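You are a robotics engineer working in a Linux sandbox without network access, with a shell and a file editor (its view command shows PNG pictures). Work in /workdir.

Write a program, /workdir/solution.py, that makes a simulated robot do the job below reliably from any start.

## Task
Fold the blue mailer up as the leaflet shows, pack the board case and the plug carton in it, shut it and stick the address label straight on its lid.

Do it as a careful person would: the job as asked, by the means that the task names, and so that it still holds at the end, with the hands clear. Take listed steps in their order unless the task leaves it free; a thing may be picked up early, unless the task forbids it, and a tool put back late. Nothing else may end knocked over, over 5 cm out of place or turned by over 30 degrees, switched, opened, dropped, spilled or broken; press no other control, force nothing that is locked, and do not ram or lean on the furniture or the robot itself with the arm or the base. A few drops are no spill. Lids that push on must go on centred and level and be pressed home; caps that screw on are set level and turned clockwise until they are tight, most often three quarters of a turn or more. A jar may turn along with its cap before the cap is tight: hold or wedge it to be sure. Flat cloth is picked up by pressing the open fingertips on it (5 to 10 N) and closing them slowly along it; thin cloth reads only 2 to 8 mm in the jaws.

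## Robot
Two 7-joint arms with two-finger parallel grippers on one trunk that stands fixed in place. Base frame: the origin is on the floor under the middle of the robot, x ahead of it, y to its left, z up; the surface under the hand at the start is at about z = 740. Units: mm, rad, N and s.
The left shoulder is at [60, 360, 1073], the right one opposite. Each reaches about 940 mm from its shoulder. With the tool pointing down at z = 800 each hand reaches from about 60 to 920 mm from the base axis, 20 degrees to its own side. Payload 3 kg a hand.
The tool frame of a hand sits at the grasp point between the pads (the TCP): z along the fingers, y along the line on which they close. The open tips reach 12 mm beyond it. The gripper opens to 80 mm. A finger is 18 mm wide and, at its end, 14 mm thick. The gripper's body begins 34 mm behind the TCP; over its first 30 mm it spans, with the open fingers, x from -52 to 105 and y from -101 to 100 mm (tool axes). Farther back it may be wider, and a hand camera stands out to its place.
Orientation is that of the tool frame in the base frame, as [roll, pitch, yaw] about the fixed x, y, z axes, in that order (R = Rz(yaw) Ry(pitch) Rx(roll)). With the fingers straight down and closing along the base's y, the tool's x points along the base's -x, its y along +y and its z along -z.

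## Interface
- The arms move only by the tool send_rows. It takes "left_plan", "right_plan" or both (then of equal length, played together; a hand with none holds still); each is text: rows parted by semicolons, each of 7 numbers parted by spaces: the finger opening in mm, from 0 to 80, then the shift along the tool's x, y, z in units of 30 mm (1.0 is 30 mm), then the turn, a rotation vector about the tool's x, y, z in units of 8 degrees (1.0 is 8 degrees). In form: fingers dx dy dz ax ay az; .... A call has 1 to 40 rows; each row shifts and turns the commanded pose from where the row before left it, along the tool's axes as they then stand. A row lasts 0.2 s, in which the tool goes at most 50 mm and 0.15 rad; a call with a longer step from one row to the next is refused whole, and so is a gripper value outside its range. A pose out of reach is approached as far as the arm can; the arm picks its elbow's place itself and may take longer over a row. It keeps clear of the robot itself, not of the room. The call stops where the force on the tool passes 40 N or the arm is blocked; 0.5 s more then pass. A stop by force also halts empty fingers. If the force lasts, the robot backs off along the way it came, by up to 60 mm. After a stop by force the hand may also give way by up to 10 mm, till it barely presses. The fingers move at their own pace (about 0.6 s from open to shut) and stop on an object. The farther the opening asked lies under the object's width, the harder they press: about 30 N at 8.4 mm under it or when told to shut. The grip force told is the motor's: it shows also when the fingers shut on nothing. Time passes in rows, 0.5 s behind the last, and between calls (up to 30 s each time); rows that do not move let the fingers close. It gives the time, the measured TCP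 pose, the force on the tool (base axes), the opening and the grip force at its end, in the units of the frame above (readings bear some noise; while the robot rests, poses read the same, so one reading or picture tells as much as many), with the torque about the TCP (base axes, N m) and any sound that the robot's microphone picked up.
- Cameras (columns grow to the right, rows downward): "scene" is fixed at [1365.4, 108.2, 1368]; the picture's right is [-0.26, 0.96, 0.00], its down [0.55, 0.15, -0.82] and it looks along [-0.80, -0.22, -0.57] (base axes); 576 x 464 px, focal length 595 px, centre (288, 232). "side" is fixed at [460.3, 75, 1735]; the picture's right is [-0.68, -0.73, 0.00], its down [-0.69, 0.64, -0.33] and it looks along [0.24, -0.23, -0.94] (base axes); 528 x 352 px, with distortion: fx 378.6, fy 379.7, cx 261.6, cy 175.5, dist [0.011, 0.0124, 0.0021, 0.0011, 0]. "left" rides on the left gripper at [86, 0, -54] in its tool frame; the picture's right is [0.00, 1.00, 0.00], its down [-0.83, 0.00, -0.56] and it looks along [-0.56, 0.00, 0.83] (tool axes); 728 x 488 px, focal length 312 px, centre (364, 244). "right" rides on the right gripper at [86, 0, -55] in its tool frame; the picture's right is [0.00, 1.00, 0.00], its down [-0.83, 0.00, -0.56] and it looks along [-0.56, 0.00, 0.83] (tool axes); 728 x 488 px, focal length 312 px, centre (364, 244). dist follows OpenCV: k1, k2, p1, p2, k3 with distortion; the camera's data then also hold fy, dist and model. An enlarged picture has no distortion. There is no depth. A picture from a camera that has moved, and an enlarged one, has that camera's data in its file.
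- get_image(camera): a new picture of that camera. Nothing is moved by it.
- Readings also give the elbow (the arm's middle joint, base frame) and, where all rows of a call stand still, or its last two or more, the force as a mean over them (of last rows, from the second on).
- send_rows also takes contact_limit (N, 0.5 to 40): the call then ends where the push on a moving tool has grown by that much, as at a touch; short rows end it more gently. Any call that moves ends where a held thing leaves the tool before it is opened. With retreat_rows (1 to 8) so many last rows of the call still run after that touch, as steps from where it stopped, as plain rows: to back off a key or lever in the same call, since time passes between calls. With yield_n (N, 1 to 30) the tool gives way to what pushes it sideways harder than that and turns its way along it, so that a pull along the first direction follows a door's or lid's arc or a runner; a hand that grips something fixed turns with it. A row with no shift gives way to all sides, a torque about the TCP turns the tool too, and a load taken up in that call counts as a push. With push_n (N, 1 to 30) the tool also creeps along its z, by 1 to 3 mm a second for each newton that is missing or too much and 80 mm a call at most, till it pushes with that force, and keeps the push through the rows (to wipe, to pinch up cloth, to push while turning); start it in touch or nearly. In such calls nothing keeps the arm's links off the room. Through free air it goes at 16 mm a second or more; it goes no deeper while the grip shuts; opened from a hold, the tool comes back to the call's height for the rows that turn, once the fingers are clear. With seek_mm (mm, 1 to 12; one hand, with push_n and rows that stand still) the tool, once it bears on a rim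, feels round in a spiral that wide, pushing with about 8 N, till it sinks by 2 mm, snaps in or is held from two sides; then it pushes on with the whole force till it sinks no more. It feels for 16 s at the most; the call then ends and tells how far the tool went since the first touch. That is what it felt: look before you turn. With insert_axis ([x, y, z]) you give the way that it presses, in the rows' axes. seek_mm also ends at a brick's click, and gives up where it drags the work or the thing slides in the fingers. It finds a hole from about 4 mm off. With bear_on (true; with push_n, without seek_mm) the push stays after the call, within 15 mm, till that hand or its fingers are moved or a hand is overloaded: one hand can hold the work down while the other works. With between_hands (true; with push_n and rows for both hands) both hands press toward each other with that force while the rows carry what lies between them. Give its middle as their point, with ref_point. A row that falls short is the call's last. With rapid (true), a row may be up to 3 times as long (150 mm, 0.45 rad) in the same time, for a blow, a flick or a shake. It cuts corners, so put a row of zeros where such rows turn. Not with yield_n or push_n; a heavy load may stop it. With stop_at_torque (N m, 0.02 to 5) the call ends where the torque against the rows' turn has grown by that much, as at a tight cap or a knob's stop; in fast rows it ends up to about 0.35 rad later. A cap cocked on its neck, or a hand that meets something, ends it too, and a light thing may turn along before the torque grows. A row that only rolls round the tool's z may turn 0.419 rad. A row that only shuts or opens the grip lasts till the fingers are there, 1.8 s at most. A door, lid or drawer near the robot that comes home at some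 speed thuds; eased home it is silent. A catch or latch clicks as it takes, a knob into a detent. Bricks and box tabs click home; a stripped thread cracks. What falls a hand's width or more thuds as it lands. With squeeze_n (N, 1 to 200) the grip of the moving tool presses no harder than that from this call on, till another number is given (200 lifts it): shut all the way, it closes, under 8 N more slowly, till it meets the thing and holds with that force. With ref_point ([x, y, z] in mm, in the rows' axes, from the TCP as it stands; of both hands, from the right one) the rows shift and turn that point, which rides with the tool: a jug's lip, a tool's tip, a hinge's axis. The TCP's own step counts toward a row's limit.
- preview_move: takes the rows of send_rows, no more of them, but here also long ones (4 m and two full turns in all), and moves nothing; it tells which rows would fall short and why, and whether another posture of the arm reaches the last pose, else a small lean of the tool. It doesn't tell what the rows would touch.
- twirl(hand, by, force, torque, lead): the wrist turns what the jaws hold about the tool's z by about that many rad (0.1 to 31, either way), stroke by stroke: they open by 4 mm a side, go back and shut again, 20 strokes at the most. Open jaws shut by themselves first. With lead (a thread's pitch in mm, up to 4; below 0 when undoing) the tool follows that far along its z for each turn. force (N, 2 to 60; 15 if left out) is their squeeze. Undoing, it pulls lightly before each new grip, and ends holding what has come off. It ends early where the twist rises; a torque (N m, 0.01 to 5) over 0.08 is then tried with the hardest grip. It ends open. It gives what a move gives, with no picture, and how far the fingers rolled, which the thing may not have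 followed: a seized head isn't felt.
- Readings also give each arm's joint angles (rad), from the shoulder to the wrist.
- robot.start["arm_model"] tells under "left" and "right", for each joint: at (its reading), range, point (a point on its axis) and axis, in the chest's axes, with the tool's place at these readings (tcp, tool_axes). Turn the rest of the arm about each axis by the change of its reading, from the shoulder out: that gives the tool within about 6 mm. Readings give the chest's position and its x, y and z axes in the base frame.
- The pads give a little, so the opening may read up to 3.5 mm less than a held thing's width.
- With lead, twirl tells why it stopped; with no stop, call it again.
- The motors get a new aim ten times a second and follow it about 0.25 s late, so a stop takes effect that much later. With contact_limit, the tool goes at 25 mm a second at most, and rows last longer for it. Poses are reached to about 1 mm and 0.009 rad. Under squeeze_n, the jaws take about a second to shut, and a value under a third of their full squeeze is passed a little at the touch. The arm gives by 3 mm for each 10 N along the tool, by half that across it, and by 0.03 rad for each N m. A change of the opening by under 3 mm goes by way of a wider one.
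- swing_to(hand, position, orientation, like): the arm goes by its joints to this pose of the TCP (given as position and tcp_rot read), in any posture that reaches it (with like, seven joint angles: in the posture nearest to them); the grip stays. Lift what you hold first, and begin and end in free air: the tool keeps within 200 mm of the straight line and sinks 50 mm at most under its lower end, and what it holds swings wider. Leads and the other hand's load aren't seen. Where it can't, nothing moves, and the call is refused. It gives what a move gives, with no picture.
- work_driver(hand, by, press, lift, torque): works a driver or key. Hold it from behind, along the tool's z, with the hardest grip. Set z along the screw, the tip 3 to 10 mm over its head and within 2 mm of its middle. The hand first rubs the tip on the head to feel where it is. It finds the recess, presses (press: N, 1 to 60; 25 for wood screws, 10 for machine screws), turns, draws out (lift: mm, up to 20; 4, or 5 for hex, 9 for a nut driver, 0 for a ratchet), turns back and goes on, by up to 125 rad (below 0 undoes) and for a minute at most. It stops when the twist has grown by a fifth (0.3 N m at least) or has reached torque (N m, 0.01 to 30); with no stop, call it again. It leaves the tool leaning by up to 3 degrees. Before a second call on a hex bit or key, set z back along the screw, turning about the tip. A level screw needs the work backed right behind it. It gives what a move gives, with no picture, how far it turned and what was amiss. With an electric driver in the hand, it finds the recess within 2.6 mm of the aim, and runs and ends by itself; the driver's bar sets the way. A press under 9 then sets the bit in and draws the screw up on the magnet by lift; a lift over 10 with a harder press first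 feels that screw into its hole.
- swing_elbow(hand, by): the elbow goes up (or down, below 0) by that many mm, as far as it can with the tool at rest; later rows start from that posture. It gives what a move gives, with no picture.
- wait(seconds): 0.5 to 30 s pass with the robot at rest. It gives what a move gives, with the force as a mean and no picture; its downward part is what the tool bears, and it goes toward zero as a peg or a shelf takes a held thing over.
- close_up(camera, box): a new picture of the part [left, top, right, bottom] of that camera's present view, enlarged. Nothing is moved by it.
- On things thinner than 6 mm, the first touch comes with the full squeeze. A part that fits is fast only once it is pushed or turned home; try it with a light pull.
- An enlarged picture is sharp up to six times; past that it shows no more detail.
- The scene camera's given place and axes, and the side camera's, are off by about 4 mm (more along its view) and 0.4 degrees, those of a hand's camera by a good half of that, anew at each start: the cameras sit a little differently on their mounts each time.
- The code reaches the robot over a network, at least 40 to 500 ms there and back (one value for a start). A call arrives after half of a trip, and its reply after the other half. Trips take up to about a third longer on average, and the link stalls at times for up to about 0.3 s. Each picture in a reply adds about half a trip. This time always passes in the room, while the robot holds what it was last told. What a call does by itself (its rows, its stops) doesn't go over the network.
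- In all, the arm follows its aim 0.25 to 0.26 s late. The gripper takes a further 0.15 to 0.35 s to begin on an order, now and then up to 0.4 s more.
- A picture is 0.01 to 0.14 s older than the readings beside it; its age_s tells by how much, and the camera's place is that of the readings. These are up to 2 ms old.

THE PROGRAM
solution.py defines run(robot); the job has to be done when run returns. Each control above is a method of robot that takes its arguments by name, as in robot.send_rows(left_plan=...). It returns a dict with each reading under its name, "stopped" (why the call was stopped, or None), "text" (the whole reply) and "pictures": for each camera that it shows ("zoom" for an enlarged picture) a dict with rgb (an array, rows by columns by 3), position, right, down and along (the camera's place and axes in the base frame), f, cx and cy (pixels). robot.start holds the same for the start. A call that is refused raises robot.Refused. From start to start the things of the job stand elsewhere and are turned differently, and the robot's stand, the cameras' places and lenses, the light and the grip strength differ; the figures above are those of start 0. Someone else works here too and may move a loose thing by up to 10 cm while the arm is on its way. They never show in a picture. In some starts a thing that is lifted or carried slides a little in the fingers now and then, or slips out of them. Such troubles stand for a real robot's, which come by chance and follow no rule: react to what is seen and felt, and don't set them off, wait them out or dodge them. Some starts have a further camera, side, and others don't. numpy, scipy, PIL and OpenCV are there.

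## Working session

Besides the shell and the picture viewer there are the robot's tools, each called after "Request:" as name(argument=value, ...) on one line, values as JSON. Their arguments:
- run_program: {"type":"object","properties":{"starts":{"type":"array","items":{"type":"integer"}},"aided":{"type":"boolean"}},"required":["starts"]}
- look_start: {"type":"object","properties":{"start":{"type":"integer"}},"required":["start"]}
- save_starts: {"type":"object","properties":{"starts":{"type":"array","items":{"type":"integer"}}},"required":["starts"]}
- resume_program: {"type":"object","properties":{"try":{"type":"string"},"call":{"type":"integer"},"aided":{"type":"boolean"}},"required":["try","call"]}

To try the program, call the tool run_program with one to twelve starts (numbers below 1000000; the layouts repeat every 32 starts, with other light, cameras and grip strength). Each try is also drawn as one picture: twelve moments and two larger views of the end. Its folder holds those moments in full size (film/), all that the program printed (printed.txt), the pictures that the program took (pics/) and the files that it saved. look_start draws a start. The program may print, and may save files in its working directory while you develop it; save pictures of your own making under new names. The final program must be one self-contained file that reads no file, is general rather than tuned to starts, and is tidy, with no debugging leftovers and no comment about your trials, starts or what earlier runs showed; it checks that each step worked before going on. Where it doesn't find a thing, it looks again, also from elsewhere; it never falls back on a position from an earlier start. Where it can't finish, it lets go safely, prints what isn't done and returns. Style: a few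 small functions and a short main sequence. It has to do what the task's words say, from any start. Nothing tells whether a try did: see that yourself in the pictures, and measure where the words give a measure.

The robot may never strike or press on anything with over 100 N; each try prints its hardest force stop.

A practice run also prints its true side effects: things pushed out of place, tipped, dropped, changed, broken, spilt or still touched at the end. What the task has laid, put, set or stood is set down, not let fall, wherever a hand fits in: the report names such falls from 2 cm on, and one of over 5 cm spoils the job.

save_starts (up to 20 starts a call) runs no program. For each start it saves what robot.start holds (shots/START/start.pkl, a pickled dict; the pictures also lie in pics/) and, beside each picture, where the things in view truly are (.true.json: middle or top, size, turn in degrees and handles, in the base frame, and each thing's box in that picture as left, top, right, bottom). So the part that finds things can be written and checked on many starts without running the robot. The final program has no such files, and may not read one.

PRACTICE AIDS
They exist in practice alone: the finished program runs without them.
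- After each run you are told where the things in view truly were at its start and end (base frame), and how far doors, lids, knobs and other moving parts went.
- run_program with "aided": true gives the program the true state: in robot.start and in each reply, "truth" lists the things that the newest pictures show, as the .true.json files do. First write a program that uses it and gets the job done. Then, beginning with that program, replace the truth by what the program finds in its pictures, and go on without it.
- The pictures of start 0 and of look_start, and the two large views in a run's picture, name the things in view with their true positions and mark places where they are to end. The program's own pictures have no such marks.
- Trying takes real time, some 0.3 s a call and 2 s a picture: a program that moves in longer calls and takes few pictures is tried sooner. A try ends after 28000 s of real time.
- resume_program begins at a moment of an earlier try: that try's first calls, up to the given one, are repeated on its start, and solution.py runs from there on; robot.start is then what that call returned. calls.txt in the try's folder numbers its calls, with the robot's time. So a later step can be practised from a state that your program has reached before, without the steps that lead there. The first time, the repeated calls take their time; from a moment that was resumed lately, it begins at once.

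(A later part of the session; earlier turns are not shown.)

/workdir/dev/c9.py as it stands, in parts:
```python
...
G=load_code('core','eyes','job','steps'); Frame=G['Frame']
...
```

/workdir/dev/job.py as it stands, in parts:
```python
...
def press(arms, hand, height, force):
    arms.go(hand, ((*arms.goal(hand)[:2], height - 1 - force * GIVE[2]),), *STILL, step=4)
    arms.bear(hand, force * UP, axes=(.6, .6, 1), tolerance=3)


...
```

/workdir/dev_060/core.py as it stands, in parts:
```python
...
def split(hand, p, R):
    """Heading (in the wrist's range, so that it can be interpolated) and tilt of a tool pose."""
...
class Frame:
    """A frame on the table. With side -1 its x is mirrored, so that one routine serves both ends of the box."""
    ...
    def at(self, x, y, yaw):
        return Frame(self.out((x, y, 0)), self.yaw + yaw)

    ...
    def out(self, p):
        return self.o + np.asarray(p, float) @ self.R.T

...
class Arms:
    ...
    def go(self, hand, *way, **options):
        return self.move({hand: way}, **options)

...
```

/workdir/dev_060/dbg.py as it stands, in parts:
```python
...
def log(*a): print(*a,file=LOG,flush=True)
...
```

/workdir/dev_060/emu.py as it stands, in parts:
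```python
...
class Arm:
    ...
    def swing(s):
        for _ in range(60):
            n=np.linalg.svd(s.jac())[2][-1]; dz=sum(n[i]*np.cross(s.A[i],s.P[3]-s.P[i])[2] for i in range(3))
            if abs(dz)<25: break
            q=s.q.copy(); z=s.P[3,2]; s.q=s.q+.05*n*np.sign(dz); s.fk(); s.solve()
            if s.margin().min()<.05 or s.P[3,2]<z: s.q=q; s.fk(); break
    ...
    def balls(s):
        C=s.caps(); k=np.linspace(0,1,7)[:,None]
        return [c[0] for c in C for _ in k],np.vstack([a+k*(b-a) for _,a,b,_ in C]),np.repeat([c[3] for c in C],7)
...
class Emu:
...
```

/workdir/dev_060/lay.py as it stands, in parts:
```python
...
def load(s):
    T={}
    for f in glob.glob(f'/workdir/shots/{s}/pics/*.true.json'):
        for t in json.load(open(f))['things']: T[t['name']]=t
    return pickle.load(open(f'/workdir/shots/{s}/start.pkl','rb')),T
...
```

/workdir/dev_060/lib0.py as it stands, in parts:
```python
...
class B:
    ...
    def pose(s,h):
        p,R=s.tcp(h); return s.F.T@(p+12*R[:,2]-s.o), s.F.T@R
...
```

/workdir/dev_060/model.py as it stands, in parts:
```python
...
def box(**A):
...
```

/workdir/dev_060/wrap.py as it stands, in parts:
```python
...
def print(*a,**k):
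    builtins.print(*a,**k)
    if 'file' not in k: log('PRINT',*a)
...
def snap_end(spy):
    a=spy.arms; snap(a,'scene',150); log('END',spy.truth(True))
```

```bash
cd /workdir; sed -i "s/a=spy.arms; snap(a,'scene',150); log/spy.get_image(camera='scene'); log/" dev/wrap.py; cat > lc <<'E'
#!/bin/bash
# lc START lo hi [width] : calls lo..hi, compact
d=$(ls -d /workdir/runs/${RUN:-*}_start$1 | tail -1)
awk -v lo=$2 -v hi=$3 '/^#/{n=substr($1,2)+0} n>=lo&&n<=hi' $d/log.txt | grep -v get_image | sed -E 's/the force on the tool changed by as much.*/touch/; s/stops so far.*//; s/hardest press.*//; s/<(job|fold_front|fold_back|shut_lid|stick_label|roll_side|turn_ears_in|pack|turn_wing_in)//; s/ C\[[^ ]*//g; s/\|\|.*//; s/([0-9])\.[0-9]?([] ])/\1\2/g; s/; the commanded pose.*//' | ( [ -z "$Q" ] && sed -E 's/ q\[[^]]*\]//g' || cat ) | tr -s ' ' | cut -c1-${4:-170}
E
chmod +x lc; ./lc 47 12 75 200
```

```text
SEE blank True cpu2 (616,3,25) err(-0,0,-0.2) 
SEE address label cpu5 (377,-385,136) err(-4,-211,-26.5) [0.54, 0.55, 0.53, 0.63, 0.62, 0.62]
SEE address label cpu2 (377,-385,136) err(-4,-211,-26.5) [0.63, 0.62, 0.63]
#16 look_round<<genexpr> t25 L[50 115 200] g80 f[1 0 0] R[50 -115 199] g80 f[-0 -0 0] 
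#17 raise_elbow<look_round elbow right t26 [-0 0 0 1 0 0 -1] -> [-0 0 0 1 0 0 -1] 
#21 look_round<<genexpr> t29 L[50 114 170] g80 f[-0 0 -0] R[49 -114 169 ] g80 f[0 1 0] 
SEE address label cpu2 (528,-231,-91) err(147,-57,-73.2) [0.58, 0.6, 0.56]
#22 look_round<<genexpr> t33 L[50 115 200 ] g80 f[-0 -0 0] R[49 -116 198] g80 f[0 0 0] 
#26 look_round<<genexpr> t36 L[50 114 171 ] g80 f[0 -0 0] R[50 -114 169] g80 f[-0 -0 -0] 
SEE address label cpu2 (380,-173,-20) err(-1,1,-1.8) [0.54, 0.75, 0.48]
STEP 1 fold_front() call 26 t36 table [383 125 ] -1
#27 fold_front t45 L[53 134 61] g0 f[0 -0 0] R[-19 -73 60] g60 f[-0 0 -0] 
#28 raise_elbow elbow right t47 [-0 0 0 1 0 0 -1] -> [ 0 0 0 1 0 0 -2 ] 
SEE mailer True cpu0 (615,3,25) err(-1,0,-0.1) front=-1 back=-0 lid=0 flap=1 
#32 crease_back t50 L[55 133 7] g0 f[0 0 -0] R[-20 -74 11] g60 f[-0 -0 -1] 
#33 stand<crease_back t52 L[57 134 -0] g0 f[-0 -0 0] 
#34 stand<crease_back t54 L[56 134 -1] g0 f[-0 -0 -0] 
#35 stand<crease_back t55 L[55 133 -0] g0 f[-0 0 -0] 
#36 stand<crease_back t57 L[55 133 -1] g0 f[-0 -0 -0] 
#37 stand<crease_back t58 L[55 133 -0] g0 f[0 -0 0] 
#38 press<crease_back t60 R[-20 -74 6] g60 f[-3 1 13] M[616,3,742]/25/0 
#39 lift_edge<crease_back t62 L[55 128 0] g0 f[-0 0 -0] fr[-3 0 14] 
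#40 nudge<lift_edge t63 L[55 127 0] g0 f[0 4 0] fr[-4 1 14] 
#41 nudge<lift_edge t64 L[55 127 0] g0 f[-0 6 0] fr[-3 1 14] 
#42 lift_edge<crease_back t68 L[53 103 82] g0 f[0 -0 0] fr[-3 0 14] M[616,3,742]/25/1 
#43 lift_edge<crease_back t70 L[55 133 1] g0 f[-0 0 0 ] fr[-2 0 15] 
#44 lift_edge<crease_back t72 L[53 127 2 ] g0 f[-0 1 -0] fr[-2 0 15] 
#45 nudge<lift_edge t74 L[54 127 -0] g0 f[-2 3 -0] fr[-2 -1 14] M[617,3,742]/25/0 
#46 nudge<lift_edge t75 L[54 126 -0] g0 f[-0 4 0] fr[-1 -1 14] M[617,3,742]/24/0 
#47 lift_edge<crease_back t80 L[54 -28 151] g0 f[0 1 -1] fr[-2 -1 15] B=82 F=5 Or=2 M[639,-43,797]/23/82 
#48 crease_back t83 L[56 151 60] g0 f[0 0 0] fr[0 0 14] B=34 F=1 M[623,-6,774]/24/34 
#49 raise_front t86 L[55 103 41 ] g0 f[0 0 -0] R[7 8 57] g76 f[-0 0 -0] 
#50 raise_front t90 L[53 105 29 ] g0 f[0 0 -3] R[11 11 15] g76 f[-5 -0 12] B=32 F=20 M[619,2,751]/23/10 
#51 press<raise_front t92 fl[0 0 -3] R[11 13 5] g76 f[-1 2 12] F=43 M[619,3,741]/23/0 
#52 bear<press t94 fl[1 1 -4] R[11 12 5] g76 f[-5 0 16 ] 
#53 bear<press t95 fl[0 1 -3] R[11 12 5] g76 f[-3 0 17] 
#54 raise_front t99 L[54 71 43] g0 f[1 1 -1 ] fr[0 -2 3] F=76 Or=0 M[622,-2,742]/23/1 stopped in row 10 (left hand): the arm was blocked (hand on something outside)
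#55 raise_front t100 fl[2 2 -3] R[11 12 5] g76 f[-2 -0 20] M[622,-2,741]/23/0 
#56 raise_elbow<raise_front elbow left t102 [-0 0 0 2 0 -0 0] -> [-0 0 0 2 0 -0 0] 
#57 raise_front t103 L[53 69 42] g0 f[1 1 -2] fr[-1 -1 5] F=74 M[623,-4,742]/23/1 stopped in row 2 (left hand): the arm was blocked (hand on something outside)
#58 raise_front t104 R[11 11 5] g76 f[1 -0 18 ] M[623,-4,741]/23/0 
#59 raise_elbow<raise_front elbow left t105 [-0 0 0 2 0 -0 0] -> [-0 0 0 2 0 -0 0] 
#60 raise_front t106 L[53 69 42] g0 f[1 1 -0] fr[1 -1 2] M[624,-6,742]/22/0 stopped in row 2 (left hand): the arm was blocked (hand on something outside)
#61 raise_front t108 R[12 11 4] g76 f[-2 -1 20] M[624,-6,741]/22/0 
PRINT Trouble in raising the front wall: an arm is held up: stopped in row 2 (left hand): the arm was blocked (hand on something outside)
#62 back_off t110 L[634 87 42] g12 f[-1 2 -2] fr[-2 -3 20] F=81 
#63 back_off t114 L[616 128 108] g80 f[-0 0 0] fr[-1 -2 20] F=42 
#64 raise_elbow<back_off elbow left t116 [-0 0 0 2 0 0 0] -> [-0 0 0 2 1 0 -0] 
#65 back_off t118 R[621 18 5] g80 f[0 0 -0] 
#66 back_off t121 R[627 1 73] g80 f[-0 -0 -1] 
SEE mailer True cpu1 (624,-7,22) err(-0,-1,0.3) front=42 back=30 lid=1 flap=-1 side+=0 side-=0 
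STEP 1 fold_front() call 69 t121 table [383 125 ] -1
#70 fold_front t126 L[55 134 60] g0 f[0 0 0] R[-18 -74 59] g60 f[0 -0 -0] 
SEE mailer True cpu1 (623,-6,22) err(-1,-0,0.4) front=42 back=31 lid=-0 flap=-1 side+=0 side-=0 
#74 crease_back t129 L[56 133 7] g0 f[0 0 1] R[-20 -74 11] g60 f[0 -0 2 ] B=17 F=40 M[624,-7,747]/22/5 
#75 stand<crease_back t131 L[54 134 -0] g0 f[0 1 0] B=14 F=38 M[624,-7,744]/22/3 
```

```bash
cd /workdir; grep -E '^#(4[89]|5[0-9]) ' runs/061_start47/log.txt | grep -E 'q\[|elbow' | sed -E 's/ (L|R)\[.*g[0-9]+ f\[[^]]*\]//; s/stopped.*//' | cut -c1-150; python3 - <<'E'
from PIL import Image
import glob
f=sorted(glob.glob('/workdir/runs/061_start47/film/*')); print([x.split('/')[-1] for x in f])
p=sorted(glob.glob('/workdir/runs/061_start47/pics/*.png')); print([x.split('/')[-1] for x in p][:16])
E
```

```text
#48 crease_back<fold_front t83 fr[0 0 14] q[-0.3 0.6 0.7 2.2 1.2 0.1 -0.5] B=34 F=1 M[623,-6,774]/24/34  
#49 raise_front<fold_front t86 q[-0.2 0.7 0.6 2.1 1.1 0.1 -0.4]   
#50 raise_front<fold_front t90 q[-0.2 0.7 0.6 2.1 1.1 0.1 -0.5] B=32 F=20 M[619,2,751]/23/10  
#54 raise_front<fold_front t99 fr[0 -2 3] q[-0.3 0.8 0.7 2.1 0.2 -0. 0.3] F=76 Or=0 M[622,-2,742]/23/1 
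#56 raise_elbow<raise_front elbow left t102 [-0.3  0.8  0.7  2.1  0.2 -0.   0.4] -> [-0.3  0.8  0.7  2.1  0.2 -0.   0.4] 
#57 raise_front<fold_front t103 fr[-1 -1 5] q[-0.3 0.8 0.7 2.1 0.2 -0. 0.3] F=74 M[623,-4,742]/23/1 
#59 raise_elbow<raise_front elbow left t105 [-0.3  0.8  0.7  2.1  0.2 -0.   0.3] -> [-0.3  0.8  0.7  2.1  0.2 -0.   0.3] 
['00_0s.png', '01_11s.png', '02_33s.png', '03_58s.png', '04_86s.png', '05_110s.png', '06_133s.png', '07_167s.png', '08_230s.png', '09_286s.png', '10_354s.png', '11_394s.png']
['000_left.png', '000_right.png', '000_scene.png', '000_side.png', '001_scene.png', '002_left.png', '003_right.png', '005_scene.png', '006_left.png', '007_right.png', '011_scene.png', '012_left.png', '013_right.png', '014_scene.png', '015_left.png', '016_right.png']
```

```bash
cd /workdir; ./lc 48 285 330 200; echo; ./lc 63 385 420 170
```

```text
#285 bear<draw_nearer t602 L[790 -36 9 ] g0 f[-0 -0 0 ] 
#286 bear<draw_nearer t603 L[790 -36 7] g0 f[0 -0 0] 
#287 draw_nearer<fetch t605 L[753 -33 6] g0 f[-0 0 0] 
#288 bear<draw_nearer t606 L[753 -33 5] g0 f[-0 -1 2] 
#289 bear<draw_nearer t607 L[753 -33 5] g0 f[-2 -1 2] 
#290 bear<draw_nearer t608 L[753 -33 5] g0 f[-2 0 5] 
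#291 draw_nearer<fetch t610 L[717 -28 5] g0 f[3 0 4] 
#292 bear<draw_nearer t611 L[717 -28 5] g0 f[3 -0 6] 
#293 draw_nearer<fetch t613 L[715 -29 110] g0 f[-0 -0 -0] 
SEE plug carton cpu1 (747,-74,162) err(-0,-1,-0.5) [0.91, 0.92, 0.56]
#297 fetch t616 L[723 -61 110] g80 f[-0 0 -0] 
SEE plug carton cpu1 (747,-74,163) err(0,-1,-0.2) [0.9, 0.9, 0.57]
#301 draw_nearer<fetch t620 L[742 -70 31] g0 f[-0 -0 -0] 
#302 draw_nearer<fetch t621 L[742 -70 22] g0 f[-1 -0 2] 
#303 draw_nearer<fetch t623 L[742 -70 22] g0 f[-1 -0 3] 
#304 bear<draw_nearer t624 L[742 -70 22 ] g0 f[-1 0 4] 
#305 bear<draw_nearer t625 L[742 -70 22 ] g0 f[-3 0 4] 
#306 draw_nearer<fetch t627 L[703 -51 21] g0 f[1 -1 3] 
#307 bear<draw_nearer t628 L[703 -51 21] g0 f[2 -0 3] 
#308 bear<draw_nearer t630 L[703 -51 21] g0 f[1 -2 4] 
#309 draw_nearer<fetch t631 L[702 -51 110] g0 f[-0 -0 -1] 
SEE plug carton cpu1 (708,-55,163) err(-1,-0,-0.2) [0.91, 0.9, 0.55]
#313 fetch t638 L[701 -53 105] g79 f[0 -0 0] 
#314 fetch t640 L[701 -53 104] g79 f[-0 -0 0] 
SEE plug carton cpu1 (707,-55,163) err(-2,0,0.0) [0.88, 0.92, 0.55]
#318 take t643 L[700 -53 29] g79 f[0 -0 0] 
#319 take t645 L[700 -52 5] g79 f[-0 -0 0] L=10 M[466,-96,742]/91/0 the left forearm leant on something, up to 37 N | 
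#320 take t647 L[700 -52 6] g39 f[-0 0 -0] 
#321 take t649 L[700 -52 105] g39 f[-0 -0 -0] L=4 T=-19 M[466,-96,741]/91/0 
SEE mailer False cpu3 (465,-96,-269) err(-1,-0,-0.3) front=82 back=88 lid=6 flap=-3 frontE+=90 backE+=90 side+=89 frontE-=90 backE-=90 side-=92 
#325 look_round<<genexpr> t654 L[700 -52 135] g39 f[-0 -0 -0] R[638 -350 145] g80 f[0 -0 -0] 
#329 look_round<<genexpr> t655 L[701 -52 105] g39 f[0 0 -0] R[638 -350 115] g80 f[-1 0 0 ] 
SEE mailer False cpu3 (465,-96,-269) err(-1,-0,-0.3) front=82 back=88 lid=6 flap=-3 frontE+=90 backE+=90 side+=89 frontE-=90 backE-=90 side-=92 
#330 look_round<<genexpr> t660 L[701 -52 135] g39 f[0 0 0 ] R[639 -350 145] g80 f[-0 -0 -0] 

#385 turn_wing_in t869 L[-213 28 151] g80 f[0 -0 0 ] 
SEE mailer True cpu1 (617,-94,-270) err(0,-0,-0.0) front=90 back=91 lid=-1 flap=1 frontE+=90 backE+=90 wing+=99 side+=89 frontE-=90 backE-=90 wing-=104 side-=91 
STEP 13 shut_lid() call 388 t869 
#389 shut_lid t875 R[-201 28 260] g40 f[0 -0 -1] 
#390 hold_wall_down t878 L[94 -0 70] g70 f[0 0 0] 
#391 press<hold_wall_down t880 L[94 -2 60] g70 f[1 1 15 ] 
#392 bear<press t881 L[94 -2 60] g70 f[2 4 19] 
#393 bear<press t883 L[95 -2 59] g70 f[1 1 19] 
#394 swing_lid t887 fl[3 2 19] R[-27 -87 200] g0 f[0 -0 -0] 
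#395 swing_lid t892 fl[3 0 18] R[-26 71 124] g0 f[0 -1 0] L=65 
#396 swing_lid t895 fl[2 1 18] R[-26 88 86] g0 f[-0 -0 1] L=81 
#397 crease_flap t900 fl[2 0 17] R[-27 90 39] g0 f[-0 0 14] L=86 T=46 
#398 crease_flap t902 fl[2 -1 16] R[-26 96 23] g0 f[-0 6 6] T=57 
#399 crease_flap t904 fl[2 0 14] R[-27 86 24] g0 f[-2 3 0] L=78 T=64 M[620,-96,741]/91/0 
#400 crease_flap t906 fl[2 1 15] R[-26 76 40] g0 f[-1 4 0] L=68 T=77 
#401 crease_flap t908 fl[3 0 15] R[-27 71 55] g0 f[-1 3 0] L=60 T=82 M[621,-96,741]/92/0 
#402 crease_flap t910 fl[2 0 14] R[-26 65 64] g0 f[-2 2 0] L=55 T=86 
#403 crease_flap t912 fl[2 1 14] R[-26 50 70] g0 f[-1 2 1] L=48 T=100 M[621,-96,742]/92/0 
#404 crease_flap t914 fl[3 0 14] R[-26 37 74] g0 f[-0 2 1] L=43 T=109 M[623,-97,742]/93/0 
#405 crease_flap wait 
#406 crease_flap t926 fl[1 -1 12] R[-40 79 139] g0 f[-0 0 0] B=89 L=46 T=64 M[623,-97,741]/93/0 
#407 tuck_flap t929 fl[2 0 13] R[-27 64 118] g0 f[-0 -0 0] T=70 
#408 tuck_flap t931 fl[3 -1 13] R[-27 63 105] g0 f[0 0 0] L=50 T=78 
#409 tuck_flap t932 fl[3 0 12] R[-27 59 99] g0 f[0 0 0] T=88 
#410 tuck_flap t934 fl[2 -1 12] R[-27 52 94] g0 f[-1 2 1] T=97 M[624,-98,742]/94/0 
#411 tuck_flap t936 fl[1 0 12] R[-28 45 93] g0 f[-1 1 0] T=104 M[625,-98,742]/94/0 
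#412 tuck_flap t938 fl[1 0 12] R[-27 49 81] g0 f[-1 1 1 ] L=56 M[625,-98,741]/94/0 
#413 tuck_flap t940 fl[2 0 12] R[-27 51 70] g0 f[-0 1 0] L=62 T=102 
#414 tuck_flap t942 fl[1 -1 12] R[-27 54 67] g0 f[0 1 2] T=100 
#415 tuck_flap t943 fl[2 -1 13] R[-27 56 63] g0 f[-0 1 2] 
#416 tuck_flap t946 fl[1 -1 12] R[-28 84 69 ] g0 f[-0 -0 0] L=52 T=64 
#417 press_lid t948 L[227 -19 149] g70 f[0 -1 -0] R[-40 84 137] g0 f[0 0 0] 
#418 press_lid t951 R[-0 24 102] g0 f[0 0 0] L=69 M[631,-98,741]/93/0 
#419 press_lid t953 R[0 34 78] g0 f[1 -0 0] L=82 
#420 press_lid t955 R[0 35 69] g0 f[-0 2 3] L=87 T=51 
```

```bash
cd /workdir/dev; export OMP_NUM_THREADS=1 OPENBLAS_NUM_THREADS=1; cat > c11.py <<'E'
from c9 import *
import model
C0=np.vstack(list(model.box(F=90,B=91,efl=90,efr=90,ebl=90,ebr=90,Ol=90,Or=90,Tl=90,Tr=90,Il=90,Ir=90).values()))[::5]
for (ox,oy),n in(((358,20),16),((420,120),0)):
  T=Frame((ox,oy,740),0)
  for bx in (115,):
    C=T.at(bx,-115,90).out(C0)
    for hand,ys in(('left',(-35,-60,-90,-120)),('right',(-200,-240,-280,-330))):
        print(oy,bx,hand)
        for y in ys:
            row=[]
            for x in (230,260,300,340,380,420):
                e=Emu(n); a=G['Arms'](e); a.frame=G['FLOOR']; it=T.at(x,y,0); r=G['radius'](hand,it.o)
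                if r>790: row.append('   -    '); continue
                a.go(hand,G['above'](hand,it,105)); e.arm[hand].swing(); a.go(hand,G['above'](hand,it,6))
                nm,P,rr=e.arm[hand].balls(); D=cdist(P,C).min(1)-rr; row.append(f'{D.min():4.0f}{nm[D.argmin()][:2]} {r:.0f}')
            print(' ',y,*row)
E
python3 c11.py; cd ..; ./lc 48 268 284 120; python3 - <<'E'
from PIL import Image
ims=[Image.open('/workdir/runs/061_start47/film/'+n) for n in('04_86s.png','05_110s.png')]
o=Image.new('RGB',(sum(i.width for i in ims),ims[0].height)); o.paste(ims[0],(0,0)); o.paste(ims[1],(ims[0].width,0)); o.save('/tmp/v.png')
E
```

```text
20 115 left
  -35  -16ca 648  -16wr 672  -46wr 706  -21wr 740   10fo 775    -    
  -60  -16ca 662  -30wr 687  -53wr 719  -22wr 753    6fo 787    -    
  -90  -29wr 681  -46wr 704  -50wr 737  -22wr 769    -        -    
  -120  -41wr 700  -49wr 723  -49wr 754  -22wr 787    -        -    
20 115 right
  -200  -16ca 558  -23wr 586  -49wr 625  -16wr 663   24fo 701   50fo 740
  -240   -8ca 546  -11wr 575  -48wr 614  -13wr 653   28fo 692   54fo 732
  -280   16l7 537   -0wr 567  -19wr 606    2wr 646   38wr 685   66fo 725
  -330   27pa 530   26wr 560   19wr 600   34wr 640   63wr 680   88fo 720
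120 115 left
  -35  -16ca 651  -25wr 678  -52wr 715  -17wr 752    7fo 789    -    
  -60  -16ca 662  -35wr 689  -50wr 725  -18wr 762    -        -    
  -90  -25wr 676  -47wr 702  -52wr 738  -19wr 774    -        -    
  -120  -29wr 691  -51wr 717  -51wr 752  -21fo 787    -        -    
120 115 right
  -200  -16ca 653  -19wr 680  -53wr 717  -19wr 754    -        -    
  -240   -8ca 637   -5ca 665  -34wr 702  -15wr 740   15fo 778    -    
  -280   16l7 623   17wr 651   -3wr 690    7wr 728   36fo 767    -    
  -330   27pa 609   39wr 638   28wr 677   37wr 716   61wr 755    -    
SEE plug carton cpu2 (831,-42,146) err(-1,-1,0.2) [0.93, 0.77, 0.89]
#269 fetch t581 L[751 13 112 ] g80 f[0 0 -0] 
#270 raise_elbow<fetch elbow left t582 [ 0 0 0 1 -0 0 -2] -> [ 0 0 0 1 0 0 -2] 
#271 fetch t585 L[789 -36 110] g80 f[-0 -0 -0] 
SEE plug carton cpu1 (832,-41,146) err(-0,-0,0.0) [0.88, 0.91, 0.77]
#275 draw_nearer<fetch t588 L[825 -38 33 ] g0 f[0 -0 0 ] 
#276 draw_nearer<fetch t590 L[827 -39 20] g0 f[-0 0 -0] 
#277 draw_nearer<fetch t592 L[827 -39 20] g0 f[-0 0 -0] 
#278 bear<draw_nearer t593 L[827 -39 18] g0 f[-0 0 0] 
#279 bear<draw_nearer t594 L[827 -39 16] g0 f[-0 -0 0] 
#280 bear<draw_nearer t595 L[827 -39 15] g0 f[0 0 0] 
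#281 bear<draw_nearer t596 L[827 -39 14] g0 f[-0 0 0] 
#282 draw_nearer<fetch t598 L[790 -36 14] g0 f[0 0 0] 
#283 bear<draw_nearer t599 L[790 -36 12] g0 f[0 -0 -0] 
#284 bear<draw_nearer t600 L[790 -36 10] g0 f[-0 0 0] 
```

View /tmp/v.png

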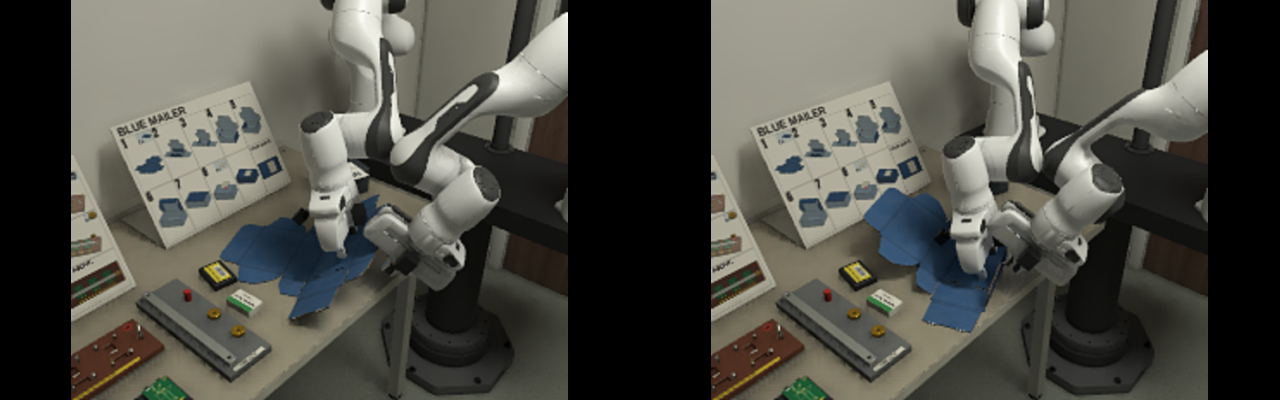

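```bash
cd /workdir
python3 - <<'E'
from PIL import Image
import json,numpy as np
d='/workdir/runs/061_start47/pics/'; o=Image.new('RGB',(1200,600))
import glob
fs=[f for f in sorted(glob.glob(d+'*.png')) if 5<=int(f.split('/')[-1][:3])<=25 and 'scene' not in f]+[d+'005_scene.png',d+'011_scene.png']
for k,f in enumerate(fs[:12]):
    c=json.load(open(f[:-4]+'.json')); p=np.array([381,-174,815.])-c['position']; z=p@c['along']; u=c['cx']+c['f']*(p@c['right'])/z; v=c['cy']+c['f']*(p@c['down'])/z; w=110*c['f']/abs(z)
    o.paste(Image.open(f).crop((int(u-w),int(v-w),int(u+w),int(v+w))).resize((200,200)),(k%6*200,k//6*200))
o.crop((0,0,1200,400)).save('/tmp/v.png'); print([f.split('/')[-1] for f in fs[:12]])
E
```

```text
['006_left.png', '007_right.png', '012_left.png', '013_right.png', '015_left.png', '016_right.png', '021_left.png', '022_right.png', '005_scene.png', '011_scene.png']
```

View /tmp/v.png

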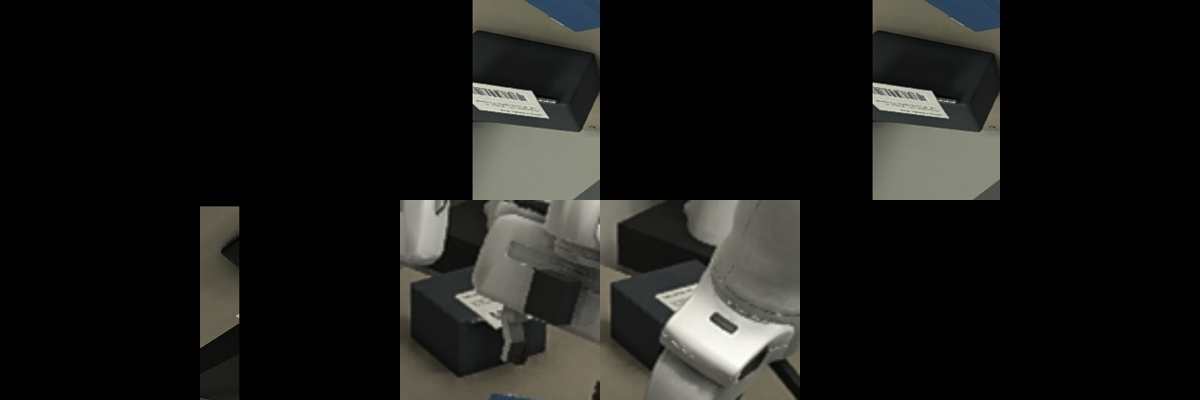

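```bash
cd /workdir && wc -l dev/*.py && cat mk
```

```text
    17 dev/c1.py
     9 dev/c10.py
    17 dev/c11.py
     6 dev/c2.py
    25 dev/c3.py
    19 dev/c4.py
     9 dev/c5.py
    14 dev/c6.py
    12 dev/c7.py
     8 dev/c8.py
    58 dev/c9.py
    33 dev/clear.py
   222 dev/core.py
    71 dev/dbg.py
    14 dev/e1.py
    21 dev/e2.py
    21 dev/e3.py
    31 dev/e4.py
    20 dev/e5.py
    73 dev/e6.py
    32 dev/e7.py
    19 dev/ecommon.py
     5 dev/ed.py
   116 dev/emu.py
   293 dev/eyes.py
    34 dev/ik.py
   343 dev/job.py
   271 dev/job_v1.py
   328 dev/job_v2.py
    29 dev/lay.py
   101 dev/lib0.py
    17 dev/looks.py
    59 dev/model.py
     8 dev/mont.py
   282 dev/steps.py
    19 dev/summ.py
    12 dev/t1.py
     8 dev/t2.py
    17 dev/v.py
    36 dev/vt.py
    15 dev/vt2.py
    20 dev/vt3.py
    17 dev/vt4.py
    14 dev/vt5.py
    12 dev/vt6.py
    19 dev/vt7.py
    43 dev/wrap.py
  2869 total
#!/bin/bash
# mk: final program; mk dbg [extra]: with logging
cd /workdir; cat dev/core.py dev/eyes.py dev/job.py dev/steps.py > solution.py
if [ -n "$1" ]; then cat dev/dbg.py dev/wrap.py >> solution.py; fi
if [ -n "$2" ]; then cat dev/$2.py >> solution.py; fi
python3 -m py_compile solution.py
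```

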